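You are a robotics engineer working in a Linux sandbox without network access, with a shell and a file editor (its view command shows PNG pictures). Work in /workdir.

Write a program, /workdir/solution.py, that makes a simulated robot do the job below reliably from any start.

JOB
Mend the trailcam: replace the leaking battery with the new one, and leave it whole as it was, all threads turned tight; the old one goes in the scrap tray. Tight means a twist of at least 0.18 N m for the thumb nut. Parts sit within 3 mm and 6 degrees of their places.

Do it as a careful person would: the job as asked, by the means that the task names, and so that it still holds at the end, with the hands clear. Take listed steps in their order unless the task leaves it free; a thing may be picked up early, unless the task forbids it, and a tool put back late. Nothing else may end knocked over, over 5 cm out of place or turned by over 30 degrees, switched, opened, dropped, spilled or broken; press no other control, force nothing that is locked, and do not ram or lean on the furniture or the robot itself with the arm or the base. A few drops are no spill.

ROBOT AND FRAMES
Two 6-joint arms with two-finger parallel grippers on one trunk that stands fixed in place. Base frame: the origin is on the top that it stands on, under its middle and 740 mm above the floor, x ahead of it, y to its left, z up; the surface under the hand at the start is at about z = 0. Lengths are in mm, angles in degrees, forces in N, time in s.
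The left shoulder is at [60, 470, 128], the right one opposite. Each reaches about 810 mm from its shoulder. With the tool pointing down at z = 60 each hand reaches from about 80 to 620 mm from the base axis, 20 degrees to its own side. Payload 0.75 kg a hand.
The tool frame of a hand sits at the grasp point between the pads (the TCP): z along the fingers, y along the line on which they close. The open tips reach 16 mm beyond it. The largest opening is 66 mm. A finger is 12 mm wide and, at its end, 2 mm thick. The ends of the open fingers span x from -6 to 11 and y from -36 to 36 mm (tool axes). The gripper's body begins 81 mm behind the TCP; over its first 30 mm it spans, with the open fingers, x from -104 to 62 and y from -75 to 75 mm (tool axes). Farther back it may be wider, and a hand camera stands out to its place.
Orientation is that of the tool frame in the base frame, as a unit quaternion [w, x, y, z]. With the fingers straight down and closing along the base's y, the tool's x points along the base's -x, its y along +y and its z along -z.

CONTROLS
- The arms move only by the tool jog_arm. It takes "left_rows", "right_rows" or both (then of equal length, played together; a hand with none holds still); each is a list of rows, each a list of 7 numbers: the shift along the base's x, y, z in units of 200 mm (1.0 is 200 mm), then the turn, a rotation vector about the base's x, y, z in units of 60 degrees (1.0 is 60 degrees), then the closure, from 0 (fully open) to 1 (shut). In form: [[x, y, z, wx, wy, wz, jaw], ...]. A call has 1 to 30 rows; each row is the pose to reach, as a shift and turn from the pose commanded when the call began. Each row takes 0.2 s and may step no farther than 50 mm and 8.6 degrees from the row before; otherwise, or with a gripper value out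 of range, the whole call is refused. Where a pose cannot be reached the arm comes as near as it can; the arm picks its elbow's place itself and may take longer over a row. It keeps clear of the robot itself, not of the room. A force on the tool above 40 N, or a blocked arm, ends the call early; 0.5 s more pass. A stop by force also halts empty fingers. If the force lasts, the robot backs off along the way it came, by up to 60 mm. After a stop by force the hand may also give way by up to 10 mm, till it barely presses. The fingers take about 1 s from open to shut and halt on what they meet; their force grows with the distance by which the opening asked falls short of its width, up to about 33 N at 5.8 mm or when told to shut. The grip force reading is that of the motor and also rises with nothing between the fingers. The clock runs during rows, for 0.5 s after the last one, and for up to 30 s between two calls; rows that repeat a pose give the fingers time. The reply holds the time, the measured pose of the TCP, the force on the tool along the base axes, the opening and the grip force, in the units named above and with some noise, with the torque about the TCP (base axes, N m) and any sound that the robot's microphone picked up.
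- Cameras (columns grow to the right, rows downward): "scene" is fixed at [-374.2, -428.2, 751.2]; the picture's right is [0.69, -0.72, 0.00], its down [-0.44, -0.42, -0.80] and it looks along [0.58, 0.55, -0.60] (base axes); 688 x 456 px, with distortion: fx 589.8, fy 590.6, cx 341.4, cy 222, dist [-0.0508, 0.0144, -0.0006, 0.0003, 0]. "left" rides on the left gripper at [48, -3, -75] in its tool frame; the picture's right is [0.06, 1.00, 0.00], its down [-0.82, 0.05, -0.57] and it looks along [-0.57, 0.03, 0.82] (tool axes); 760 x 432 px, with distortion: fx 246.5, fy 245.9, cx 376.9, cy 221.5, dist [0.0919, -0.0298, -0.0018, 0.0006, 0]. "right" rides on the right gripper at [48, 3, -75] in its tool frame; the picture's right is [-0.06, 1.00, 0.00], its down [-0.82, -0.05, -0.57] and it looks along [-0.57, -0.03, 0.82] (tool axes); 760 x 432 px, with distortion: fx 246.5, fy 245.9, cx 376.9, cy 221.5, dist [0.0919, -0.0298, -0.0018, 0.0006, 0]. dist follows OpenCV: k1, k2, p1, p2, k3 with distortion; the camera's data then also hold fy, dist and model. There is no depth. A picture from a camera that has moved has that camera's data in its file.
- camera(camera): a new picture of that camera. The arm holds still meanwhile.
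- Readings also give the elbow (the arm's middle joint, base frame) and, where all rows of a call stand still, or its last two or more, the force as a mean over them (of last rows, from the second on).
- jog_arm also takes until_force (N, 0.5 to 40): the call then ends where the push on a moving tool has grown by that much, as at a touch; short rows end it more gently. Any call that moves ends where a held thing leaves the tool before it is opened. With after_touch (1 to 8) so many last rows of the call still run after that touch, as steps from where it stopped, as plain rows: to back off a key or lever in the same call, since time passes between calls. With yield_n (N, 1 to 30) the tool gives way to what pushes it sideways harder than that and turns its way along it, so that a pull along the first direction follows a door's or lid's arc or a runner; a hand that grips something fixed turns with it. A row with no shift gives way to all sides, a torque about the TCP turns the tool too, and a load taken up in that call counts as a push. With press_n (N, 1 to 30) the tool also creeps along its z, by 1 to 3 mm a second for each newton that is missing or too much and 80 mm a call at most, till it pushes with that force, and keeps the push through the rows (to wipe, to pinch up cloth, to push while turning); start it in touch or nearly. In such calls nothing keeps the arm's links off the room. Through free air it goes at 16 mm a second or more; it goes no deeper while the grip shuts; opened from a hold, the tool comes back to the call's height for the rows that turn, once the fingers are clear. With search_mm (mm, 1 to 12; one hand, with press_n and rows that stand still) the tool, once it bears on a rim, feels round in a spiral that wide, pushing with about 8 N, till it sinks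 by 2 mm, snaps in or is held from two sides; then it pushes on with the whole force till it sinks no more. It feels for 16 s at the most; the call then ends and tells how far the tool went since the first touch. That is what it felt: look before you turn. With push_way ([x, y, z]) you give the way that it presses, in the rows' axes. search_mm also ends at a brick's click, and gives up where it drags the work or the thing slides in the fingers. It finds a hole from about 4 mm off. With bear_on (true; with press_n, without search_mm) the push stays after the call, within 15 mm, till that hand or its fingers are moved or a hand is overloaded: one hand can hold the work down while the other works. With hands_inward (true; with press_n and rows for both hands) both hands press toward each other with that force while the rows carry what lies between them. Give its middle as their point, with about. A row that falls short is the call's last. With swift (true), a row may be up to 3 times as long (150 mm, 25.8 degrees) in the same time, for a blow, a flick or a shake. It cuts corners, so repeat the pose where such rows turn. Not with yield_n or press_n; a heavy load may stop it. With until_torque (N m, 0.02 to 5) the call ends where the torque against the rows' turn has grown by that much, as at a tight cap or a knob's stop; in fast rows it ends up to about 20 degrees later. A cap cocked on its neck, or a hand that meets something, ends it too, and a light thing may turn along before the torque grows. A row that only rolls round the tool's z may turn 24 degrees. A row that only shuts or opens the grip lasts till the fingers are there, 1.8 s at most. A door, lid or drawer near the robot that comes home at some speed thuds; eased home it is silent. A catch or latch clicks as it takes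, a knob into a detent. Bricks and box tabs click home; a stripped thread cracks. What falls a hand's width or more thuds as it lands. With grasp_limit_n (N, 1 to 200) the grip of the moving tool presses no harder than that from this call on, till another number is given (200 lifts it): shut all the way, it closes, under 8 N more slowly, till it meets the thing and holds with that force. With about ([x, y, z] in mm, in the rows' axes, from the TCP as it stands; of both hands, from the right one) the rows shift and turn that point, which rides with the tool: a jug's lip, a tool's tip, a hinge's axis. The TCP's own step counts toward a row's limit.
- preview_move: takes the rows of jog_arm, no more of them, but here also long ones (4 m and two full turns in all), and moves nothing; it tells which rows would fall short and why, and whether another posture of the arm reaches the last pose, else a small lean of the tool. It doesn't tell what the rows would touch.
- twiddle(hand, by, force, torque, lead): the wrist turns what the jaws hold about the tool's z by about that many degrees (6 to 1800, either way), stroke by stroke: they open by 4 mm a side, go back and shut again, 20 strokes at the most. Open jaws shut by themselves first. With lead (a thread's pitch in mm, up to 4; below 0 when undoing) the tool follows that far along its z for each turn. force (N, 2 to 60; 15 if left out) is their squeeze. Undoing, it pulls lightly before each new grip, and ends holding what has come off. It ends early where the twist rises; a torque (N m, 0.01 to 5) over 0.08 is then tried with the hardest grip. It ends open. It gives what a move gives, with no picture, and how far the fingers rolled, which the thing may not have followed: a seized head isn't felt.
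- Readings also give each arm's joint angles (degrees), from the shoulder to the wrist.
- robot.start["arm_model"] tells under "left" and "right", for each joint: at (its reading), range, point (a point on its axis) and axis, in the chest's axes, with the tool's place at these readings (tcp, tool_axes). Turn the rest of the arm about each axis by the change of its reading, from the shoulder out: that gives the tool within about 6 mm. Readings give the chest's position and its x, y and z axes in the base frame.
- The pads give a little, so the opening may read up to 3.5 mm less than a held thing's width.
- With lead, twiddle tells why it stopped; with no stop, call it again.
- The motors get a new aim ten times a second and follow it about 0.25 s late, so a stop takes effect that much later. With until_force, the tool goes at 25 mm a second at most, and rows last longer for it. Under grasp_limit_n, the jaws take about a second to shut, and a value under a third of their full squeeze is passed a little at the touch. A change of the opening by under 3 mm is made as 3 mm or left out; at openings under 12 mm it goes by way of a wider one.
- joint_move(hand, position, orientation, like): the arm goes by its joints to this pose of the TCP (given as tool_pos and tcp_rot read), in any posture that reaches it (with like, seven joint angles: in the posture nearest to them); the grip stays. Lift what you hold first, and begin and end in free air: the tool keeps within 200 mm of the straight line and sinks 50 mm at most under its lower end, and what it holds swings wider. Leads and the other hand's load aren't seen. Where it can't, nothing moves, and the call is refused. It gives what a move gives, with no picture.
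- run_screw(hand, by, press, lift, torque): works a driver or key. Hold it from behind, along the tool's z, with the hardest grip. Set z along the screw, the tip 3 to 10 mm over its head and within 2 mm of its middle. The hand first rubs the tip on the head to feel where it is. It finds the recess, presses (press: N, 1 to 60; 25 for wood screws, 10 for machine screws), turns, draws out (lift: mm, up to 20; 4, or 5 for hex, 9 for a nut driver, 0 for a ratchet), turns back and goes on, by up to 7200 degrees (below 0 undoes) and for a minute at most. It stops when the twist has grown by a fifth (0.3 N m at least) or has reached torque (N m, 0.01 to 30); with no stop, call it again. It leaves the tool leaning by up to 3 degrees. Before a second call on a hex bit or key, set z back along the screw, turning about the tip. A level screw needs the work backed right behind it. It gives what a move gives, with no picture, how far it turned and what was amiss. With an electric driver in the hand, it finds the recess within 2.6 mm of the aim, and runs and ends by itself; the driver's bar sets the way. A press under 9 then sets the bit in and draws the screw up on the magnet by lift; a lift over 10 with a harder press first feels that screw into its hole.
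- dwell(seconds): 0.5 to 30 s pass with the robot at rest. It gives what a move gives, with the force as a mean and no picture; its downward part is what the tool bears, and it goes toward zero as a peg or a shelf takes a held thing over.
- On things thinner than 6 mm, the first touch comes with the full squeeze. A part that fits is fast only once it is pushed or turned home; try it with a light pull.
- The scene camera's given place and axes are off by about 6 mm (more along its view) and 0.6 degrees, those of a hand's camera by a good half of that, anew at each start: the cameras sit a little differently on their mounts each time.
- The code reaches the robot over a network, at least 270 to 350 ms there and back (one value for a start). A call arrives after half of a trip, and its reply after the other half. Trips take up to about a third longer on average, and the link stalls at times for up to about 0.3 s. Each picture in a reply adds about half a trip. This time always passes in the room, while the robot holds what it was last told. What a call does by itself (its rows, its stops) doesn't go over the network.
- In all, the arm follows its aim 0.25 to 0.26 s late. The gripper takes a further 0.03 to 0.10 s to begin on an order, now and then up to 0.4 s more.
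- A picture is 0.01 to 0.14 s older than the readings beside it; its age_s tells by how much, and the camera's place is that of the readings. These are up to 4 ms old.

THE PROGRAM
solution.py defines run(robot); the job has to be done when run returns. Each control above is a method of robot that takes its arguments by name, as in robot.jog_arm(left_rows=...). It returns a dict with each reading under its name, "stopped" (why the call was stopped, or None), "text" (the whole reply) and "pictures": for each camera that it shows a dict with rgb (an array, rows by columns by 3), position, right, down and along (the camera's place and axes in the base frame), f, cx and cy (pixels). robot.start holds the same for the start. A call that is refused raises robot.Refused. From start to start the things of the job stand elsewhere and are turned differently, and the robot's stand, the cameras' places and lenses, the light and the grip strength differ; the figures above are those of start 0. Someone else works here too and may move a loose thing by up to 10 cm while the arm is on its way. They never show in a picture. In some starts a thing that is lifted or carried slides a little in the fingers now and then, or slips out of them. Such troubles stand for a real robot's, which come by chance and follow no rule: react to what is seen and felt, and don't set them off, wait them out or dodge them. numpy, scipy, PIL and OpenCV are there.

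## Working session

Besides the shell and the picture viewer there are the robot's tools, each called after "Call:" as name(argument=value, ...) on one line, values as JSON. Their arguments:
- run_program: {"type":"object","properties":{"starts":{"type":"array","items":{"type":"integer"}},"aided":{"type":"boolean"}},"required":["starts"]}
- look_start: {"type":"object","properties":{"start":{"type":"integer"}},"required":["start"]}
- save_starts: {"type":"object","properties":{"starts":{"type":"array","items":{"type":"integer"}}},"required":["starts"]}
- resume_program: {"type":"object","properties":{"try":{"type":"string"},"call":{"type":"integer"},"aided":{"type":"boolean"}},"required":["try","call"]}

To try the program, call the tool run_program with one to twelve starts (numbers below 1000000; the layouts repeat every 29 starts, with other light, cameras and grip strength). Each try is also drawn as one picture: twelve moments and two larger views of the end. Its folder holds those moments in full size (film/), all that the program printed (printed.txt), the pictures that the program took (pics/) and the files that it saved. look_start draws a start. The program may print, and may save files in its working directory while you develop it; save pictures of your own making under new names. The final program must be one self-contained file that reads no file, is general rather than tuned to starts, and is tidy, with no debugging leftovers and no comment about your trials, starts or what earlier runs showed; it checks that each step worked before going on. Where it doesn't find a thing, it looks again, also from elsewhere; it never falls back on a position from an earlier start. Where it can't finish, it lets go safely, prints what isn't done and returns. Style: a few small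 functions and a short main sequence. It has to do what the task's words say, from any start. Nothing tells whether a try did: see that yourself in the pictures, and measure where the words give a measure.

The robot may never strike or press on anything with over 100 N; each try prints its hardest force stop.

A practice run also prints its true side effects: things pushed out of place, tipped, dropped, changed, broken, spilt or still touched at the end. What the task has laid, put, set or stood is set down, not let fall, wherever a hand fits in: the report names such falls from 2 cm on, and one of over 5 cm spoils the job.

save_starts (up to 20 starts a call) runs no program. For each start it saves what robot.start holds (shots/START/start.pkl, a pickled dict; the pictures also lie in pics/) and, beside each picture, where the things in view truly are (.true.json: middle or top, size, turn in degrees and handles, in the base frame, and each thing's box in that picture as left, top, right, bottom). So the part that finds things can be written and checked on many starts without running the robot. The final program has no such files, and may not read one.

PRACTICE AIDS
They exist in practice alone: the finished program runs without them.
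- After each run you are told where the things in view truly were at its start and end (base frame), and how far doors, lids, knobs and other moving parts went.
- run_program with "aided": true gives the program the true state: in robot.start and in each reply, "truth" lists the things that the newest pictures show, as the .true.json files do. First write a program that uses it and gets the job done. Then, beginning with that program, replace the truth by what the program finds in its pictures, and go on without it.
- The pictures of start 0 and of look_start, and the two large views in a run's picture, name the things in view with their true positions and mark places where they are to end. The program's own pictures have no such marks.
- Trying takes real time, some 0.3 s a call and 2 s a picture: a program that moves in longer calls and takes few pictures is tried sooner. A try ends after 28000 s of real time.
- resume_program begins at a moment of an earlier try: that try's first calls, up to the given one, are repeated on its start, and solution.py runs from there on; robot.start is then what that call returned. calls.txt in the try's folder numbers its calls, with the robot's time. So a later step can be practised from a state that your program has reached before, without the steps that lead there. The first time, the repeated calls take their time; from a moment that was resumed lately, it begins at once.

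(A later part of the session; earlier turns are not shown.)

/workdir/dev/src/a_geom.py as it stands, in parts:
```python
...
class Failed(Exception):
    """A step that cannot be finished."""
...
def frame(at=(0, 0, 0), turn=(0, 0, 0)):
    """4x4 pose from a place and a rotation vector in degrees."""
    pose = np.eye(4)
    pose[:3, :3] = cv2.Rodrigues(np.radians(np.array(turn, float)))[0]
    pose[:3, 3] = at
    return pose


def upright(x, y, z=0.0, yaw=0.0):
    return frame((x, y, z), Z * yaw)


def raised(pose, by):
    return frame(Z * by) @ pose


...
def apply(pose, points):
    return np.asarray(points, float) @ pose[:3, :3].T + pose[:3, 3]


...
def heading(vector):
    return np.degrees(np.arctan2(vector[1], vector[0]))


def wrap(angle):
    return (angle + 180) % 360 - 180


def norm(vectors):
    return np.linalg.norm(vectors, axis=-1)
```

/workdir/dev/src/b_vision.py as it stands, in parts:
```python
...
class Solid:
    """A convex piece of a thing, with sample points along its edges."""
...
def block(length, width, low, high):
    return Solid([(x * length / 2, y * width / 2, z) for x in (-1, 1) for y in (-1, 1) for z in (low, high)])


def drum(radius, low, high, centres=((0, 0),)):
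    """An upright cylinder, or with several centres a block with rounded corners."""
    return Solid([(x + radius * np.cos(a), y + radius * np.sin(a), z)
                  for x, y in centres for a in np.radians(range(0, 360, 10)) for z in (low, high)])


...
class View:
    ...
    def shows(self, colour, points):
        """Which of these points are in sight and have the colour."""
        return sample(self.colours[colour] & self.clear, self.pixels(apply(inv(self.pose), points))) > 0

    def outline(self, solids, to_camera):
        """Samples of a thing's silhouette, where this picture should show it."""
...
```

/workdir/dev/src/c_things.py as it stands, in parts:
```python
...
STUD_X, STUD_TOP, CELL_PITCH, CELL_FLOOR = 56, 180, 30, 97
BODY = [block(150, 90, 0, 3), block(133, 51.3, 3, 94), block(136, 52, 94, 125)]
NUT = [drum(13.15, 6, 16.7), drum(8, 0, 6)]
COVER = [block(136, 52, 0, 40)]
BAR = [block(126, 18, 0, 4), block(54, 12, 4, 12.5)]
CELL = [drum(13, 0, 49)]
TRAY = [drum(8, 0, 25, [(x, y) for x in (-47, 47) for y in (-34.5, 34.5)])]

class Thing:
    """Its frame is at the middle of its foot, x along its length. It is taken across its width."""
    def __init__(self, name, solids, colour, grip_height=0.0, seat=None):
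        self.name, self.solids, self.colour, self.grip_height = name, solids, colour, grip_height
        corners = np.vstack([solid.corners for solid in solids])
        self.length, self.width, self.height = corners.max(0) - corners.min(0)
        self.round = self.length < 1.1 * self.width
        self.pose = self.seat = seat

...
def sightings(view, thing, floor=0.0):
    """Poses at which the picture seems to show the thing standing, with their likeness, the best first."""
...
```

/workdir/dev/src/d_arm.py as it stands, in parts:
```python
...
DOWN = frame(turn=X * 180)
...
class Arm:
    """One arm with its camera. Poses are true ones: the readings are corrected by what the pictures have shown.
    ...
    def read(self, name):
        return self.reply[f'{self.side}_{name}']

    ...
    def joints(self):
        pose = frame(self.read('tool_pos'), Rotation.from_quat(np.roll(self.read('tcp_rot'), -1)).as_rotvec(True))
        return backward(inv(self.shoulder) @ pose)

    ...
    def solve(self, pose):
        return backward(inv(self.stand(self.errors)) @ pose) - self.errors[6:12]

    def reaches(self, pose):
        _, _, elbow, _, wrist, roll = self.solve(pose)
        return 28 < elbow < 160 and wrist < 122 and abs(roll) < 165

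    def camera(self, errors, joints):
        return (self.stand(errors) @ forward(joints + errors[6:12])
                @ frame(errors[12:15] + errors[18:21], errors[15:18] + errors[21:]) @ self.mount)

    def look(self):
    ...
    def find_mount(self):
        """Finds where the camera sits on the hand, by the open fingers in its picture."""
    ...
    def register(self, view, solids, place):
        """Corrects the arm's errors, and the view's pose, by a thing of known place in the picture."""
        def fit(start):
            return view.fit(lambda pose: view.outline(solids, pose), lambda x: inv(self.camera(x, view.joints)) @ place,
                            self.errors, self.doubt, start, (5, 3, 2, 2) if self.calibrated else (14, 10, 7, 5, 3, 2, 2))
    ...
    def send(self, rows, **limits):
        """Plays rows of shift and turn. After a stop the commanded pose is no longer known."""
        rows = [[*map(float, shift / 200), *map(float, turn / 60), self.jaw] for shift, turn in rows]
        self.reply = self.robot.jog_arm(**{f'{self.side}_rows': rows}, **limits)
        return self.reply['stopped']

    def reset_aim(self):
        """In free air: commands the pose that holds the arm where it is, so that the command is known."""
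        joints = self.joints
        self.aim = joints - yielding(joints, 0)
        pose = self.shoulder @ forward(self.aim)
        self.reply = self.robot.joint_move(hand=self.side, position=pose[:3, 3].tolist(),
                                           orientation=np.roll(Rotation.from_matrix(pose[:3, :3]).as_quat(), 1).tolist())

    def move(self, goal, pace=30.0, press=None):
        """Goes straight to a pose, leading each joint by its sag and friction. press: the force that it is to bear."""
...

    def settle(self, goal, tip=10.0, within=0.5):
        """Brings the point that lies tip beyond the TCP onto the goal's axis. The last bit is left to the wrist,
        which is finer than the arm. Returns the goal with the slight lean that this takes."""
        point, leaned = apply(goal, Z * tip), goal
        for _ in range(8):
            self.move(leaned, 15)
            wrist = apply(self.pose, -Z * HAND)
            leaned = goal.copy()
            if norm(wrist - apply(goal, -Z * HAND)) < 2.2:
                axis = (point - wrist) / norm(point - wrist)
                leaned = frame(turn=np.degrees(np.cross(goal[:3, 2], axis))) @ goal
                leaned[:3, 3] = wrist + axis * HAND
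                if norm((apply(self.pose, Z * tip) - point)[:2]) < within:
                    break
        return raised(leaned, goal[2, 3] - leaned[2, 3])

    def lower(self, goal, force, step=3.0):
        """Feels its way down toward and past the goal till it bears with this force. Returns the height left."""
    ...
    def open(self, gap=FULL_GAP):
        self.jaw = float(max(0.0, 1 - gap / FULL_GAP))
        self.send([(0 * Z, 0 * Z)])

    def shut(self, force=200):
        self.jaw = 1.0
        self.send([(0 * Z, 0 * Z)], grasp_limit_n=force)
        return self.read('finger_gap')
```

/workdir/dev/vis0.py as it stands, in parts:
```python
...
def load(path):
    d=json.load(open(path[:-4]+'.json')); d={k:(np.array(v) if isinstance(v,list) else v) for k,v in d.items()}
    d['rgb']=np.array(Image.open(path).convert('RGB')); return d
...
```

```bash
cd /workdir/dev && python3 - <<'EOF'
p='/workdir/dev/src/d_arm.py'; s=open(p).read()
s=s.replace('''    def camera(self, errors, joints):''','''    def facing(self, point, roll):
        """The pose at this point with the fingers down and the wrist at this roll."""
        return upright(*point, heading(point - self.shoulder[:3, 3]) + 180 - roll) @ DOWN

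    def drawn_in(self, pose):
        """The pose, shifted toward the shoulder as far as the reach demands."""
        inward = (self.shoulder - pose)[:3, 3] * (1, 1, 0)
        shifted = (frame(inward * part) @ pose for part in np.arange(0, 0.6, 0.005))
        return next((pose for pose in shifted if self.solve(pose)[2] > 32), pose)

    def camera(self, errors, joints):''')
s=s.replace('''    def settle(self''','''    def travel(self, goal):
        """Goes up, across and down to a pose, high enough for the fingers and their load to clear the trailcam."""
        height = STUD_TOP + 14 + max(18, self.load.grip_height if self.load else 0)

        def way_up(pose):
            rise = height - pose[2, 3]
            straight = max([0] + [by for by in np.linspace(0, rise, 30) if self.reaches(raised(pose, by))])
            return [raised(pose, straight)] * bool(straight > 3) + [self.drawn_in(raised(pose, rise))] * bool(rise > straight + 3)
        for pose in way_up(self.pose) + way_up(goal)[::-1] + [goal]:
            self.move(pose, 22 if self.load else 32)

    def settle(self''')
open(p,'w').write(s)
EOF
cat > src/e_bench.py <<'EOF'
# ---------------------------------------------------------------- the bench: what stands where

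def beyond(x, y, half_length, half_width):
    """Distance from a rectangle about the origin; below 0 inside it."""
    dx, dy = abs(x) - half_length, abs(y) - half_width
    return np.hypot(np.maximum(dx, 0), np.maximum(dy, 0)) + np.minimum(np.maximum(dx, dy), 0)


def distance(thing, pose, points):
    """Level distance of points from the thing's footprint."""
    x, y, _ = apply(inv(pose), points).T
    return np.hypot(x, y) - thing.width / 2 if thing.round else beyond(x, y, thing.length / 2, thing.width / 2)


def hand_room(grip, gap, tops):
    """Level distance from the hand at this pose to the nearest of the tops that are high enough to touch it."""
    x, y, z = apply(inv(grip), tops).T
    body = beyond(x + 19, y, 85, 75)[z < -55]
    fingers = beyond(x, y, 20, np.minimum(gap / 2 + 12 - 0.45 * z, 75))[z < 19]
    return np.r_[body, fingers, 100].min()


class Bench:
    GRID = np.stack(np.meshgrid(np.arange(-100, 700, 6.0), np.arange(-600, 600, 6.0), 0), -1)
    CELLS = GRID.reshape(-1, 3)

    def __init__(self, robot):
        self.arms, self.arm = [Arm(robot, 'left'), Arm(robot, 'right')], None
        self.trailcam = Thing('trailcam', [block(136, 52, 0, 165)], 'green')
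        self.tray = Thing('scrap tray', TRAY, 'red')
        self.new_cell = Thing('new battery', CELL, 'mixed', 49)
        self.parts = []
        self.bare = np.zeros(len(self.CELLS), bool)

    def add_part(self, name, solids, colour, grip_height, x, z):
        self.parts.append(Thing(name, solids, colour, grip_height, self.trailcam.pose @ upright(x, 0, z)))
        return self.parts[-1]

    def assembly(self):
        """The solids of the trailcam as it now is."""
        return BODY + [Solid(apply(inv(self.trailcam.pose) @ part.seat, solid.corners))
                       for part in self.parts if part.seated for solid in part.solids]

    def note_bare(self, view):
        self.bare |= view.shows('table', self.CELLS)

    def note_place(self, thing, pose):
        """Records where a thing stands; the table close round it hides nothing else."""
        thing.pose = pose
        self.bare |= distance(thing, pose, self.CELLS) < 12 + thing.height / 5

    def tops(self, but):
        """Points on top of all that stands on the table, but for one thing. What was never seen bare counts as tall."""
        bare = cv2.morphologyEx(np.uint8(self.bare).reshape(self.GRID.shape[:2]), cv2.MORPH_CLOSE, np.ones((3, 3)))
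        tops = [self.CELLS[bare.ravel() == 0] + Z * 270]
        for thing in {self.trailcam, self.tray, self.new_cell, *self.parts} - {but}:
            if thing.pose is not None and not thing.seated:
                tops.append(self.CELLS[distance(thing, thing.pose, self.CELLS) < 3] + Z * thing.height)
        return np.vstack(tops)

    def grip_on(self, arm, thing, pose, tops=None):
        """The handiest grip on a thing at this pose and the room round the hand there; None if out of reach."""
        tops = self.tops(thing) if tops is None else tops
        grips = [pose @ upright(0, 0, thing.grip_height, yaw) @ DOWN for yaw in range(0, 360, 15 if thing.round else 180)]
        options = [(grip, hand_room(grip, thing.width + 20, tops)) for grip in grips if arm.reaches(raised(grip, 75))]
        return max(options, key=lambda option: min(option[1], 30) - 0.03 * abs(arm.solve(option[0])[5]),
                   default=(None, -np.inf))

    def free_spot(self, thing, arms):
        """A pose on the bare table, near the trailcam, where each of these arms can get at the thing."""
        tops, spots = self.tops(thing), []
        for at in self.GRID[::3, ::3].reshape(-1, 3):
            reach = [norm((at - arm.shoulder[:3, 3])[:2]) for arm in arms]
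            near = tops[norm((tops - at)[:, :2]) < 170]
            if at[0] > 40 and 220 < min(reach) and max(reach) < 550:
                for yaw in range(0, 1 if thing.round else 180, 45):
                    pose = upright(*at, heading(self.trailcam.pose[:, 0]) + yaw)
                    margin = np.r_[distance(thing, pose, near), 70].min()
                    cost = norm(at - self.trailcam.pose[:3, 3]) + 2 * max(max(reach) - 430, 0) - 5 * margin
                    spots += [(cost, pose, near)] * bool(margin > 25)
        for room in (25, 8):
            for _, pose, near in sorted(spots, key=lambda spot: spot[0])[:300]:
                if all(self.grip_on(arm, thing, pose, near)[1] > room for arm in arms):
                    return pose
        raise Failed(f'there is no free place for the {thing.name}')

    def use(self, arm):
        """Makes this arm the one at work, with the other out of its way."""
        if self.arm not in (None, arm):
            withdraw(self.arm)
        self.arm = arm
        if arm.aim is None:
            arm.reset_aim()
            survey(self, arm)
        return arm


def withdraw(arm):
    arm.move(arm.drawn_in(raised(arm.pose, 300 - arm.pose[2, 3])))
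    arm.move(arm.facing((270, 400 * arm.outward, 325), 0))


# ---------------------------------------------------------------- finding things

def look_round(arm, x, y, z=320):
    """Pictures to all sides from above this place."""
    arm.travel(arm.drawn_in(arm.facing((x, y, z), -144)))
    views = [arm.look()]
    for roll in (-72, 0, 72, 144):
        arm.move(arm.drawn_in(arm.facing((x, y, z), roll)))
        views.append(arm.look())
    return views


def survey(bench, arm):
    """Finds the trailcam, learns the arm's errors from it, and notes the bare table, the tray and the new battery."""
    mounted = arm.find_mount()
    for x, y in ((200, 110), (300, 170), (130, 90)):
        views = look_round(arm, x, y * arm.outward)
        mounted = arm.find_mount() or mounted
        seen = [(*sighting, view) for view in views for sighting in sightings(view, bench.trailcam)[:1]]
        if mounted and any(lock_on(bench, arm, pose, view) for score, pose, view in sorted(seen, key=lambda s: -s[0])[:3]):
            break
    else:
        raise Failed('the trailcam was not found')
    for view in views:
        arm.register(view, CLOSED, bench.trailcam.pose)
    for roll in (140, 80, 25, -25, -80, -140):
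        above = arm.facing(apply(bench.trailcam.pose, Z * 220), roll)
        arm.travel(arm.drawn_in(above @ frame(X * 60, Y * 4 * np.sign(roll))))
        views.append(arm.look())
        arm.register(views[-1], CLOSED, bench.trailcam.pose)
    arm.calibrated = True
    for view in views:
        view.pose = arm.camera(arm.errors, view.joints)
        bench.note_bare(view)
    for thing in (bench.tray, bench.new_cell):
        spot(bench, thing, views)


def lock_on(bench, arm, pose, view):
    """Takes a first sighting for the trailcam, if its outline bears that out."""
    known = pose if bench.trailcam.pose is None else bench.trailcam.pose
    arm.errors[:3] = (known - pose)[:3, 3]
    if arm.register(view, CLOSED, known):
        bench.note_place(bench.trailcam, known)
        return True
    arm.errors[:3] = 0
    return False


def spot(bench, thing, views):
    """Notes where these pictures show the thing standing. Returns whether they do."""
    others = [other for other in {bench.trailcam, bench.tray, bench.new_cell, *bench.parts} - {thing}
              if other.pose is not None]
    found = []
    for view in views:
        for score, pose in sightings(view, thing):
            apart = all(distance(other, other.pose, pose[:3, 3]) > 5 for other in others)
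            if score > 0.5 and apart and (thing is not bench.new_cell or looks_new(view, pose)):
                found.append((score - norm((pose - view.pose)[:3, 3]) / 1000, pose))
    if found:
        pose = max(found, key=lambda sighting: sighting[0])[1]
        if thing.pose is not None and pose[:3, 0] @ thing.pose[:3, 0] < 0:
            pose = pose @ upright(0, 0, 0, 180)
        bench.note_place(thing, pose)
    return bool(found)


def looks_new(view, pose):
    """Whether a cell at this pose has the blue jacket of a sound one."""
    return view.shows('blue', apply(pose, CELL[0].samples[:, 0])).mean() > 0.04


def measure(arm, view, thing, spread):
    """The thing's pose by its outline, near where it is thought to be; None if the picture doesn't bear that out."""
    def posed(x):
        return thing.pose @ frame(x[:3] + Z * (thing.height - 6), x[3:]) @ frame(-Z * (thing.height - 6))
    share, x, _ = view.fit(lambda pose: view.outline(thing.solids, pose), lambda x: inv(view.pose) @ posed(x),
                           np.zeros(6), np.diag(np.square(spread)))
    return posed(x) if share > 0.6 else None


EOF
cat > src/f_job.py <<'EOF'
# ---------------------------------------------------------------- taking and putting

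def close_on(arm, thing):
    """Shuts the fingers on the thing and records how it lies in them."""
    gap = arm.shut()
    if not thing.grip_width - 4 < gap < thing.grip_width + 3:
        raise Failed(f'the fingers did not close on the {thing.name}')
    arm.load, arm.hold = thing, inv(arm.pose) @ thing.pose


def let_go(arm):
    thing, arm.load = arm.load, None
    arm.move(arm.pose, press=0)
    arm.open(thing.grip_width + 14)
    arm.move(raised(arm.pose, thing.height - thing.grip_height + 30), 8)


def reach_down(arm, thing, grip):
    """Brings the open fingers down round the thing."""
    above = thing.height - thing.grip_height + 22
    arm.open(thing.grip_width + 20)
    arm.move(raised(arm.settle(raised(grip, above), within=0.8), -above), 6)
    arm.settle(grip, within=0.8)


def over_seat(bench, arm, part, roll=0):
    if part.width > 26.1 and part.round:
        return arm.facing(apply(part.seat, Z * part.grip_height), roll)
    grips = [part.seat @ upright(0, 0, part.grip_height, yaw) @ DOWN for yaw in (0, 180)]
    return min(grips, key=lambda grip: abs(arm.solve(grip)[5]))


def unscrew(bench, arm, nut):
    grip = over_seat(bench, arm, nut, 150)
    arm.travel(raised(grip, 27))
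    reach_down(arm, nut, grip)
    for stroke in range(1, 16):
        close_on(arm, nut)
        arm.roll(-300)
        held = arm.pose
        arm.move(held, press=-11)
        if (arm.pose - held)[2, 3] > 4:
            return arm.move(raised(held, 22), 4, 0)
        arm.move(held, press=0)
        arm.open(nut.width + 12)
        arm.roll(300)
        arm.settle(raised(grip, min(0.83 * stroke, 6)), within=0.8)
    raise Failed('a thumb nut does not come off')


def take_out(bench, arm, part):
    grip = over_seat(bench, arm, part)
    arm.open(part.grip_width + 20)
    arm.travel(raised(grip, part.height - part.grip_height + 30))
    reach_down(arm, part, grip)
    arm.look()
    close_on(arm, part)
    arm.look()
    held = arm.pose
    for press in (-8, -16, -24, -30):
        arm.move(held, press=press)
        if (arm.pose - held)[2, 3] > 4:
            break
    for rise in (12, 24, 36, 48):
        arm.move(raised(held, rise), 3, 0)
    arm.look()


def check_hold(arm):
    """Measures how the load lies in the fingers."""
    view = arm.look()
    tool = view.pose @ inv(frame(arm.errors[12:15], arm.errors[15:18]) @ arm.mount)
    arm.load.pose = tool @ arm.hold
    pose = measure(arm, view, arm.load, [2, 0.5, 2, 0.5, 2, 0.5])
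    if pose is not None:
        arm.hold = inv(tool) @ pose


def set_down(bench, arm, pose):
    thing = arm.load
    thing.pose = None
    grip, _ = bench.grip_on(arm, thing, pose)
    arm.travel(raised(grip, 30))
    check_hold(arm)
    arm.move(raised(grip, 7), 8)
    arm.lower(grip, 8)
    there = arm.pose @ arm.hold
    let_go(arm)
    bench.note_place(thing, upright(*there[:2, 3], pose[2, 3], heading(there[:, 0])))


def pick_up(bench, arm, thing):
    for _ in range(4):
        grip, _ = bench.grip_on(arm, thing, thing.pose)
        arm.open()
        arm.travel(raised(grip, 70))
        before = thing.pose
        if not spot(bench, thing, [arm.look()]):
            spot(bench, thing, look_round(arm, *before[:2, 3], 260))
        elif norm((thing.pose - before)[:3, 3]) < 20:
            grip, _ = bench.grip_on(arm, thing, thing.pose)
            arm.move(raised(grip, 32), 12)
            pose = measure(arm, arm.look(), thing, [4, 4, 2, 0.3, 0.3, 0.01 if thing.round else 4])
            if pose is not None:
                thing.pose = upright(*pose[:3, 3], heading(pose[:, 0]))
                grip, _ = bench.grip_on(arm, thing, thing.pose)
                if thing.round:
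                    thing.pose = grip @ DOWN @ frame(-Z * thing.grip_height)
                reach_down(arm, thing, grip)
                arm.look()
                close_on(arm, thing)
                arm.move(raised(arm.pose, 60), 10)
                return check_hold(arm)
    raise Failed(f'the {thing.name} was not found')


def insert(bench, arm, part, entry, done, force):
    """Lowers the held part onto its seat, which it starts to enter at this height above it."""
    turn = over_seat(bench, arm, part, -150) @ arm.hold
    yaw = heading((inv(part.seat) @ turn)[:, 0])
    goal = part.seat @ upright(0, 0, 0, yaw if part.round else 180 * round(yaw / 180)) @ inv(arm.hold)
    arm.travel(raised(goal, entry + 10))
    check_hold(arm)
    for dx, dy in [(0, 0), (1, 0), (-1, 0), (0, 1), (0, -1), (1, 1), (-1, -1), (-1, 1), (1, -1)]:
        aim = raised(arm.settle(frame((1.3 * dx, 1.3 * dy, entry + 3)) @ goal, part.grip_height), -entry - 3)
        left = arm.lower(aim, force)
        arm.look()
        if left < done:
            return aim
        arm.move(raised(aim, entry + 3), 3, 0)
    raise Failed(f'the {part.name} does not go in')


def screw_on(bench, arm, nut):
    grip = over_seat(bench, arm, nut, -150)
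    insert(bench, arm, nut, STUD_TOP - 165, 10, 9)
    for stroke in range(1, 14):
        arm.move(arm.pose, press=4)
        if arm.roll(300, 15, until_torque=0.14):
            break
        if stroke < 3:
            held = arm.pose
            arm.move(held, press=-11)
            arm.move(held, press=0)
        arm.move(arm.pose, press=0)
        arm.open(nut.width + 12)
        arm.roll(-300)
        arm.settle(raised(grip, max(6.5 - 0.83 * stroke, 0)), within=0.8)
        arm.shut(12)
    arm.send([(0 * Z, 0 * Z)] * 3)
    arm.open(nut.width + 12)
    arm.roll(-100 - arm.joints[5])
    arm.settle(over_seat(bench, arm, nut, -100), within=0.8)
    arm.shut()
    for _ in range(25):
        arm.roll(2, 1)
        arm.send([(0 * Z, 0 * Z)] * 3)
        if arm.read('ft_torque')[2] > 0.33:
            break
    let_go(arm)
    arm.reset_aim()


def inspect(bench, arm):
    arm.open()
    for yaw in (0, 90):
        above = over_seat(bench, arm, bench.cover) @ frame(turn=-Z * yaw)
        arm.travel(arm.drawn_in(raised(above, 215 - above[2, 3]) @ frame(X * 50)))
        arm.register(arm.look(), bench.assembly(), bench.trailcam.pose)


def run(robot):
    bench = Bench(robot)
    bench.use(bench.arms[0])
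    if bench.new_cell.pose is None:
        bench.use(bench.arms[1])
    arm = bench.use(min(bench.arms, key=lambda arm: norm((arm.shoulder - bench.trailcam.pose)[:2, 3])))
    nuts = [bench.add_part('thumb nut', NUT, 'black', 20, x, 165) for x in (STUD_X, -STUD_X)]
    cover = bench.cover = bench.add_part('cover', COVER, 'green', 35, 0, 125)
    bar = bench.add_part('contact bar', BAR, 'red', 22.5, 0, 147)
    bar.grip_width = 12
    cells = [bench.add_part('battery', CELL, 'mixed', 50, x, CELL_FLOOR) for x in (-CELL_PITCH, 0, CELL_PITCH)]
    for nut in nuts:
        unscrew(bench, arm, nut)
        arm.hold = inv(upright(0, 0, nut.grip_height) @ DOWN)
        set_down(bench, arm, bench.free_spot(nut, [arm]))
    for part in (cover, bar):
        inspect(bench, arm)
        take_out(bench, arm, part)
        set_down(bench, arm, bench.free_spot(part, [arm]))
    inspect(bench, arm)
    take_out(bench, arm, cells[1])
    set_down(bench, arm, raised(bench.tray.pose, 4))
    inspect(bench, arm)
    bench.new_cell.seat = cells[1].seat
    bench.parts.append(bench.new_cell)
    for part, entry in ((bench.new_cell, 52), (bar, 33), (cover, 55)):
        pick_up(bench, arm, part)
        insert(bench, arm, part, entry, 2.5, 14)
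        let_go(arm)
        part.pose = part.seat
        inspect(bench, arm)
    for nut in nuts:
        pick_up(bench, arm, nut)
        screw_on(bench, arm, nut)
        nut.pose = nut.seat
    inspect(bench, arm)
    withdraw(arm)
EOF
python3 - <<'EOF'
p='/workdir/dev/src/c_things.py'; s=open(p).read()
s=s.replace('''TRAY = [''','''CLOSED = BODY + [block(136, 52, 125, 165)] + [drum(13.15, 171, 181.7, [(x, 0)]) for x in (-STUD_X, STUD_X)]
TRAY = [''').replace("        self.pose = self.seat = seat","        self.grip_width = self.width\n        self.pose = self.seat = seat")
open(p,'w').write(s)
EOF
cat > build.sh <<'EOF'
#!/bin/sh
# build.sh [final]
cd /workdir/dev
if [ "$1" = final ]; then cat src/*.py > ../solution.py; else cat src/*.py $1 wrap.py > ../solution.py; fi
cd .. && python3 -c "import solution" && wc -l solution.py
EOF
chmod +x build.sh; ./build.sh
```

```text
982 solution.py
```

Call:
run_program(starts=[4,2], aided=true)

```text
start 4: the program ran to its end; ended at 316 s after 147 calls; force stops 0; side effects: none; picture: runs/010_start4/film.png
truly, at the start (base frame, mm): new battery middle [290.0, 237.0, 25.0], turned -164.0 degrees; top cover middle [240.0, 70.0, 145.0], turned -90.0 degrees; thumb nut middle [240.0, 126.0, 174.0], turned -90.0 degrees; thumb nut middle [240.0, 14.0, 174.0], turned -90.0 degrees; cam scrap top [101.0, 249.0, 4.0], turned -108.0 degrees; leaflet middle [513.0, 471.0, 133.0], turned -91.0 degrees; mug middle [598.0, -443.0, 48.0], turned -60.0 degrees; scrap tray middle [101.0, 249.0, 13.0], turned -108.0 degrees
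truly, at the end (base frame, mm): new battery middle [290.0, 237.0, 25.0], turned -164.0 degrees; top cover middle [240.0, 70.0, 145.0], turned -90.0 degrees; thumb nut middle [240.0, 126.0, 180.0], turned 83.0 degrees; thumb nut middle [240.0, 14.0, 174.0], turned -90.0 degrees; cam scrap top [101.0, 249.0, 4.0], turned -108.0 degrees; scrap tray middle [101.0, 249.0, 13.0], turned -108.0 degrees; mug middle [598.0, -443.0, 48.0], turned -60.0 degrees; leaflet middle [513.0, 471.0, 133.0], turned -91.0 degrees
Traceback (most recent call last):
  File "solution.py", line 975, in run
    try: _run(_Robot(robot))
         ~~~~^^^^^^^^^^^^^^^
  File "solution.py", line 895, in run
    unscrew(bench, arm, nut)
    ~~~~~~~^^^^^^^^^^^^^^^^^
  File "solution.py", line 759, in unscrew
    raise Failed('a thumb nut does not come off')
<run_path>.Failed: a thumb nut does not come off

start 2: the program ran to its end; ended at 376 s after 181 calls; force stops 0; side effects: none; picture: runs/010_start2/film.png
truly, at the start (base frame, mm): new battery middle [99.0, 87.0, 25.0], turned 165.0 degrees; top cover middle [240.0, 70.0, 145.0], turned -90.0 degrees; thumb nut middle [240.0, 126.0, 174.0], turned -90.0 degrees; thumb nut middle [240.0, 14.0, 174.0], turned -90.0 degrees; cam scrap top [251.0, 267.0, 4.0], turned 75.0 degrees; leaflet middle [457.0, 391.0, 133.0], turned -92.0 degrees; scrap tray middle [251.0, 267.0, 13.0], turned 75.0 degrees; mug middle [598.0, -443.0, 48.0], turned -60.0 degrees
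truly, at the end (base frame, mm): new battery middle [99.0, 87.0, 25.0], turned 165.0 degrees; top cover middle [240.0, 70.0, 145.0], turned -90.0 degrees; thumb nut middle [240.0, 126.0, 180.0], turned 81.0 degrees; thumb nut middle [240.0, 14.0, 174.0], turned -90.0 degrees; cam scrap top [251.0, 267.0, 4.0], turned 75.0 degrees; scrap tray middle [251.0, 267.0, 13.0], turned 75.0 degrees; leaflet middle [457.0, 391.0, 133.0], turned -92.0 degrees; mug middle [598.0, -443.0, 48.0], turned -60.0 degrees
Traceback (most recent call last):
  File "solution.py", line 975, in run
    try: _run(_Robot(robot))
         ~~~~^^^^^^^^^^^^^^^
  File "solution.py", line 895, in run
    unscrew(bench, arm, nut)
    ~~~~~~~^^^^^^^^^^^^^^^^^
  File "solution.py", line 759, in unscrew
    raise Failed('a thumb nut does not come off')
<run_path>.Failed: a thumb nut does not come off
```

```bash
cd /workdir; cut -c1-190 runs/010_start2/out.txt | grep -v "PICTURE" | sed -n '1,112p' | grep -v "^[0-9]* .*survey"; echo ...; tail -32 runs/010_start2/out.txt | head -22 | cut -c1-170; grep -E "press -11" runs/010_start4/out.txt | cut -c1-150
```

```text
1 use/reset_aim t=0.9 l p=[285.2, 306.3, 333.1] j7=35.9 F=[2.1, -2.6, 3.3] Tz=0.02 gap=66.0/0.0 
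      T ('cam scrap', '[251.0, 267.0, 4.0]', 75.0, None)
      T ('leaflet', '[457.0, 391.0, 133.0]', -92.0, 0)
      T ('mug', '[598.0, -443.0, 48.0]', -60.0, 0)
      T ('new battery', '[99.0, 87.0, 25.0]', 165.0, 0)
      T ('scrap tray', '[251.0, 267.0, 13.0]', 75.0, 0)
      T ('thumb nut', '[240.0, 126.0, 174.0]', -90.0, 0)
      T ('thumb nut', '[240.0, 14.0, 174.0]', -90.0, 0)
      T ('top cover', '[240.0, 70.0, 145.0]', -90.0, 0)
      # move to [200. 110. 320.] err [0.8 0.  1. ] dq [ 0.17  0.13 -0.38 -0.12  0.22  0.08] press None
      # move to [200. 110. 320.] err [-1.3  0.1 -0.2] dq [-0.21 -0.26  0.4   0.07 -0.29 -0.03] press None
      # move to [200. 110. 320.] err [ 0.7  0.1 -0.1] dq [ 0.18  0.05 -0.05 -0.17  0.03  0.03] press None
      # move to [200. 110. 320.] err [-0.7 -0.6  0.2] dq [-0.19  0.09 -0.16  0.12  0.07 -0.16] press None
      # move to [200. 110. 320.] err [-0.6  0.1 -0.7] dq [ 0.01 -0.15  0.35 -0.17 -0.22  0.19] press None
      # sightings trailcam 0.56 [228.  85.] 92; 0.25 [264. 588.] 51; 0.24 [394. 296.] 47
      # sightings trailcam 0.60 [233.  51.] 122; 0.15 [219. 530.] 71; 0.14 [354. 225.] 68
      # sightings trailcam 0.45 [234.  49.] 76; 0.11 [361. 216.] 78
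      # sightings trailcam 0.64 [226.  34.] 88
      # sightings trailcam 0.52 [221.  53.] 78; 0.12 [354. 285.] 59
      # fit share 0.86 n 425
      # fit share 0.92 n 381
      # register True [ -5.42 -17.81   1.23   0.    -0.05   0.29   0.03  -0.04  -0.05   0.49   0.53  -0.47  -0.     0.    -0.02   0.01   0.01  -0.01]
      # fit share 0.94 n 254
      # register True [ -2.9  -32.11   3.46   0.01  -0.09   0.04   0.01  -0.05  -0.03   1.02   2.21  -0.6   -0.18  -0.37  -0.05  -0.23  -0.    -0.01]
      # fit share 0.98 n 432
      # register True [ -0.64 -32.11   3.84  -0.    -0.09  -0.28  -0.03  -0.08  -0.03   1.05   2.33  -0.88  -0.24  -0.23  -0.05  -0.21   0.02  -0.01]
      # fit share 0.97 n 481
      # register True [ -2.02 -32.95   3.92   0.01  -0.15  -0.01   0.01  -0.09  -0.02   0.98   2.34  -0.6   -0.3   -0.1   -0.06  -0.18   0.01  -0.01]
      # fit share 0.91 n 381
      # register True [ -2.61 -33.04   3.93   0.01  -0.16   0.05   0.01  -0.07  -0.03   0.99   2.33  -0.56  -0.36  -0.13  -0.07  -0.19   0.02  -0.01]
      # fit share 0.98 n 168
      # register True [ -2.05 -32.91   3.86   0.01  -0.16  -0.03   0.    -0.08  -0.03   0.99   2.34  -0.62  -0.38  -0.09  -0.06  -0.18   0.03  -0.01]
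      # move to [278.6   4.8 220. ] err [-1.3  2.2  4.3] dq [ 0.05 -0.85  0.53 -0.19 -0.09  0.12] press None
      # fit share 0.97 n 376
      # register True [  6.35 -32.35  -0.19  -0.3    0.72  -2.04  -0.16  -0.28  -0.64   1.95   3.17  -2.41  -0.42   0.05   0.06  -0.15   0.06  -0.04]
      # move to [277.7  64.8 220. ] err [ 0.1 -0.8 -0.5] dq [-0.06  0.01  0.08  0.05 -0.28 -0.02] press None
      # fit share 0.96 n 437
      # register True [  6.68 -31.41   0.98  -0.04   0.78  -2.11  -0.15  -0.55  -0.4    1.92   2.89  -2.48  -0.3   -0.01   0.17  -0.17   0.05  -0.04]
      # move to [230.5  93.9 220. ] err [ 1.8 -1.7 -1. ] dq [ 0.05  0.31 -0.21  0.18 -0.3  -0.16] press None
      # fit share 0.97 n 404
      # register True [  7.91 -31.08   2.01   0.02   0.68  -2.26  -0.09  -0.7   -0.01   1.8    2.63  -2.62  -0.22  -0.02   0.27  -0.17   0.04  -0.04]
      # move to [183.1  75.8 220. ] err [ 0.2 -0.5  1.4] dq [ 0.01  0.13 -0.42  0.    0.35 -0.09] press None
      # fit share 0.99 n 469
      # register True [  8.2  -31.11   1.9    0.13   0.72  -2.32  -0.06  -0.82   0.     1.78   2.63  -2.64  -0.22  -0.08   0.25  -0.18   0.05  -0.04]
      # move to [167.3  22.7 220. ] err [-0.6  1.   0.2] dq [-0.03 -0.07  0.06 -0.05  0.22 -0.13] press None
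      # fit share 0.94 n 396
      # register True [  8.21 -31.22   1.86   0.17   0.72  -2.32  -0.05  -0.84  -0.01   1.76   2.65  -2.63  -0.23  -0.12   0.23  -0.19   0.05  -0.04]
      # move to [206.5 -22.7 220. ] err [-0.5 -0.8 -1.7] dq [-0.07  0.17  0.05 -0.03 -0.12  0.01] press None
      # fit share 0.87 n 545
      # fit share 0.87 n 545
      # register True [  8.37 -31.45   1.84   0.26   0.74  -2.33  -0.04  -0.95   0.04   1.75   2.64  -2.61  -0.19  -0.16   0.15  -0.19   0.04  -0.04]
      # sightings scrap tray 0.94 [245. 231.] 74
      # sightings scrap tray 0.93 [244. 232.] 75
      # sightings scrap tray 0.66 [ 591. -529.] 119; 0.35 [257. 187.] 50
      # sightings scrap tray 
      # sightings scrap tray 0.95 [245. 229.] 73
      # sightings scrap tray 
      # sightings scrap tray 0.75 [236. 228.] 90
      # sightings scrap tray 0.30 [ 554. -518.] 134
      # sightings scrap tray 0.60 [265. 213.] 30; 0.46 [ 607. -546.] 123
      # sightings scrap tray 
      # sightings scrap tray 
      # sightings new battery 0.65 [83. 55.] 0; 0.33 [389. 141.] 0; 0.27 [226.  62.] 0
      # sightings new battery 0.26 [252.  35.] 0; 0.00 [131. 433.] 0
      # sightings new battery 0.60 [79. 52.] 0; 0.53 [ 122. -467.] 0; 0.23 [236.  15.] 0
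      # sightings new battery 0.59 [85. 55.] 0; 0.52 [253.   7.] 0; 0.14 [-70. 393.] 0
      # sightings new battery 0.66 [86. 55.] 0; 0.30 [ 24. -41.] 0; 0.25 [206.  42.] 0
      # sightings new battery 0.15 [204.  54.] 0; 0.10 [409. 229.] 0; 0.00 [-55. 442.] 0
      # sightings new battery 0.28 [ 98. 343.] 0; 0.21 [284. 184.] 0; 0.17 [205.   7.] 0
      # sightings new battery 0.22 [95. 62.] 0; 0.22 [231. 108.] 0; 0.17 [204. -50.] 0
      # sightings new battery 0.53 [ 10. -57.] 0; 0.18 [ 561. -564.] 0; 0.17 [97. 48.] 0
      # sightings new battery 0.18 [113. 359.] 0; 0.00 [499. 100.] 0
      # sightings new battery 0.85 [85. 55.] 0; 0.40 [248.  49.] 0; 0.34 [-12.  11.] 0
27 use/withdraw/move t=51.8 l p=[203.9, 29.0, 298.8] j7=141.4 F=[-3.3, 10.6, -7.3] Tz=0.04 gap=66.0/0.0 {"left joints allow a turn about the tool's z of": [310.0, -30.0]}
      # move to [198.1   3.6 300. ] err [-0.1  0.7  4.8] dq [-0.01  0.22 -1.44  0.06  0.82  0.04] press None
28 use/withdraw/move t=56.2 l p=[241.7, 255.3, 313.6] j7=69.4 F=[5.5, -7.6, 7.5] Tz=0.0 gap=66.0/0.0 {"left joints allow a turn about the tool's z of": [240.0, -100.0]}
29 use/withdraw/move t=60.4 l p=[271.2, 432.5, 322.3] j7=-10.2 F=[-3.7, 1.3, -3.4] Tz=-0.06 gap=66.0/0.0 {"left joints allow a turn about the tool's z of": [160.0, -180.0]}
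      # move to [270. 400. 325.] err [-0.8 -0.5 -0.7] dq [-0.22 -0.23  0.31  0.04 -0.19 -0.19] press None
30 use/reset_aim t=61.5 r p=[300.9, -469.5, 324.7] j7=0.1 F=[-0.1, -0.4, 1.0] Tz=-0.03 gap=66.0/0.0 
      # move to [ 200. -110.  320.] err [-0.  -1.3  0.7] dq [-0.12 -0.16  0.08  0.1   0.15  0.04] press None
      # move to [ 200. -110.  320.] err [ 0.8  1.7 -1. ] dq [-0.02  0.26 -0.15  0.   -0.22 -0.01] press None
      # move to [ 200. -110.  320.] err [-0.5 -0.8 -0.4] dq [ 0.02  0.08 -0.03  0.01  0.36 -0.04] press None
      # move to [ 200. -110.  320.] err [-0.   0.4 -0.1] dq [ 0.06 -0.04  0.08 -0.07 -0.18 -0.13] press None
      # move to [ 200. -110.  320.] err [-0.5  0.2  1.6] dq [ 0.04  0.03 -0.36  0.08  0.19  0.03] press None
      # sightings trailcam 0.06 [202.   4.] 103; 0.05 [ 398. -473.] 108
      # sightings trailcam 0.39 [244.  36.] 77; 0.15 [391. 163.] -1; 0.11 [382. 253.] 75
      # sightings trailcam 0.60 [238.  92.] 86; 0.24 [416. 350.] 81; 0.21 [383. 250.] 89
      # sightings trailcam 0.50 [275. 152.] 6
      # sightings trailcam 
      # fit share 0.98 n 535
      # register True [-11.35 -34.19   2.99  -0.06  -0.15   0.76   0.08   0.     0.03  -2.26   2.42  -0.11  -0.01   0.    -0.04   0.02   0.03  -0.  ]
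      # fit share 0.98 n 95
      # register True [-10.68 -32.49   3.18  -0.06  -0.16   0.81   0.09  -0.01   0.02  -2.35   2.44  -0.13   0.23   0.04  -0.04  -0.03   0.27  -0.  ]
      # fit share 0.98 n 227
...
173 unscrew/settle/move t=359.9 l p=[232.3, 117.1, 186.3] j7=-152.9 F=[-2.6, 4.9, -3.6] Tz=0.0 gap=38.7/0.0 {"left joints allow a turn about the tool's z of": [20.0, -320
      # move to [228.2  90.  190.1] err [-0.2  0.5  0.3] dq [ 0.04 -0.02 -0.02 -0.09  0.16 -0.09] press None
      # settle bias [ 0.07 -0.03  0.    0.01  0.02 -0.04] slack [0.22 0.65 0.48 0.05 0.36 0.26]
174 unscrew/close_on/shut t=361.4 l p=[232.5, 117.2, 186.5] j7=-152.9 F=[-3.2, 4.5, 0.1] Tz=0.03 gap=25.7/31.0 {"left joints allow a turn about the tool's z of": [20.0, -
      T ('thumb nut', '[240.0, 126.0, 180.0]', 139.0, 0)
175 unscrew/roll t=365.0 l p=[232.6, 117.2, 186.7] j7=146.3 F=[-2.3, 5.3, 0.4] Tz=0.01 gap=25.7/31.6 {"left joints allow a turn about the tool's z of": [320.0, -20.0]}
      T ('thumb nut', '[240.0, 126.0, 180.0]', 79.0, 0)
176 unscrew/move t=366.6 l p=[232.8, 116.7, 190.4] j7=146.6 F=[-1.7, 2.3, -7.2] Tz=0.03 gap=25.7/30.8 {"left joints allow a turn about the tool's z of": [320.0, -20.0]}
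      T ('thumb nut', '[240.0, 126.0, 184.0]', 79.0, 0)
      # move to [228.3  90.6 190.8] err [ 0.2 -0.5  3.7] dq [-0.01  0.02 -0.74  0.01  0.72 -0.27] press -11
177 unscrew/move t=368.2 l p=[232.4, 116.6, 188.9] j7=146.3 F=[0.5, -1.1, 1.4] Tz=-0.03 gap=25.7/31.3 {"left joints allow a turn about the tool's z of": [320.0, -20.0]}
      T ('thumb nut', '[240.0, 126.0, 182.0]', 79.0, 0)
      # move to [228.3  90.6 190.8] err [-0.2 -0.6  2.2] dq [-0.1  -0.11 -0.28  0.06  0.16  0.05] press 0
178 unscrew/open t=369.4 l p=[233.3, 116.9, 189.0] j7=146.3 F=[0.5, -3.2, 2.6] Tz=-0.07 gap=38.7/0.1 {"left joints allow a turn about the tool's z of": [320.0, -20.0]}
179 unscrew/roll t=373.1 l p=[233.1, 117.3, 188.8] j7=-153.2 F=[-1.7, 2.9, -2.3] Tz=0.02 gap=38.7/0.0 {"left joints allow a turn about the tool's z of": [20.0, -320.0]}
180 unscrew/settle/move t=374.7 l p=[231.7, 117.0, 187.1] j7=-153.0 F=[0.0, 0.5, -0.8] Tz=-0.02 gap=38.7/0.1 {"left joints allow a turn about the tool's z of": [20.0, -32
      # move to [228.1  90.  191. ] err [-0.7  0.4  0.2] dq [-0.06 -0.08  0.06 -0.03  0.1   0.04] press None
181 unscrew/settle/move t=376.3 l p=[231.9, 117.0, 187.3] j7=-152.9 F=[0.7, -2.5, 0.7] Tz=0.0 gap=38.7/0.1 {"left joints allow a turn about the tool's z of": [20.0, -320.
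      # move to [228.1  90.  191.2] err [-0.5  0.4  0.2] dq [ 0.02 -0.09  0.09 -0.13  0.03 -0.12] press None
      # settle bias [ 0.09 -0.01 -0.02  0.05 -0.02 -0.02] slack [0.2  0.66 0.47 0.07 0.36 0.25]
PRINT Traceback (most recent call last):
  File "solution.py", line 975, in run
      # move to [240.3 132.1 185.8] err [ 0.  -0.  -0.1] dq [ 0.    0.    0.01 -0.   -0.02 -0.24] press -11
      # move to [240.6 132.5 187. ] err [-0.1 -0.1  0. ] dq [-0.02  0.01 -0.01 -0.    0.   -0.1 ] press -11
      # move to [240.5 133.  187.2] err [-0.   0.   0.1] dq [ 0.   -0.   -0.02 -0.    0.02 -0.32] press -11
      # move to [240.4 132.3 188.6] err [-0.1 -0.1  0. ] dq [ 0.04 -0.01  0.01 -0.11 -0.03 -0.11] press -11
      # move to [240.8 132.3 189.7] err [-0.1 -0.1  0.1] dq [-0.04 -0.07  0.07  0.03 -0.11 -0.2 ] press -11
      # move to [240.7 133.1 189.4] err [-0.1 -0.   0.1] dq [-0.01 -0.01 -0.01 -0.    0.02 -0.34] press -11
      # move to [240.6 132.7 190.6] err [-0.  0. -0.] dq [-0.04  0.09 -0.12  0.08  0.17 -0.21] press -11
      # move to [240.2 133.2 191.6] err [ 0.2 -0.5  1.7] dq [ 0.03 -0.03 -0.29 -0.08  0.18 -0.12] press -11
      # move to [240.  132.2 191.6] err [0.1 0.2 0.9] dq [ 0.01 -0.12 -0.02  0.03  0.03 -0.24] press -11
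      # move to [240.6 133.5 191.8] err [ 0.2 -0.3  0.8] dq [ 0.01  0.05 -0.22 -0.    0.17  0.01] press -11
      # move to [240.6 133.4 191.3] err [ 0.1 -0.2  0.7] dq [ 0.04 -0.07 -0.05 -0.08 -0.03 -0.03] press -11
      # move to [240.3 133.1 191.2] err [ 0.2 -0.3  0.9] dq [ 0.06  0.03 -0.21 -0.11  0.15 -0.09] press -11
      # move to [240.6 133.  191. ] err [ 0.2 -0.5  1.3] dq [-0.02  0.   -0.25  0.03  0.14 -0.19] press -11
      # move to [240.3 132.9 190.2] err [0.3 0.  0.9] dq [ 0.02 -0.06 -0.09  0.03  0.04 -0.14] press -11
      # move to [240.9 132.8 191.2] err [-0.   0.   0.3] dq [ 0.   -0.01 -0.05 -0.    0.06  0.  ] press -11
```

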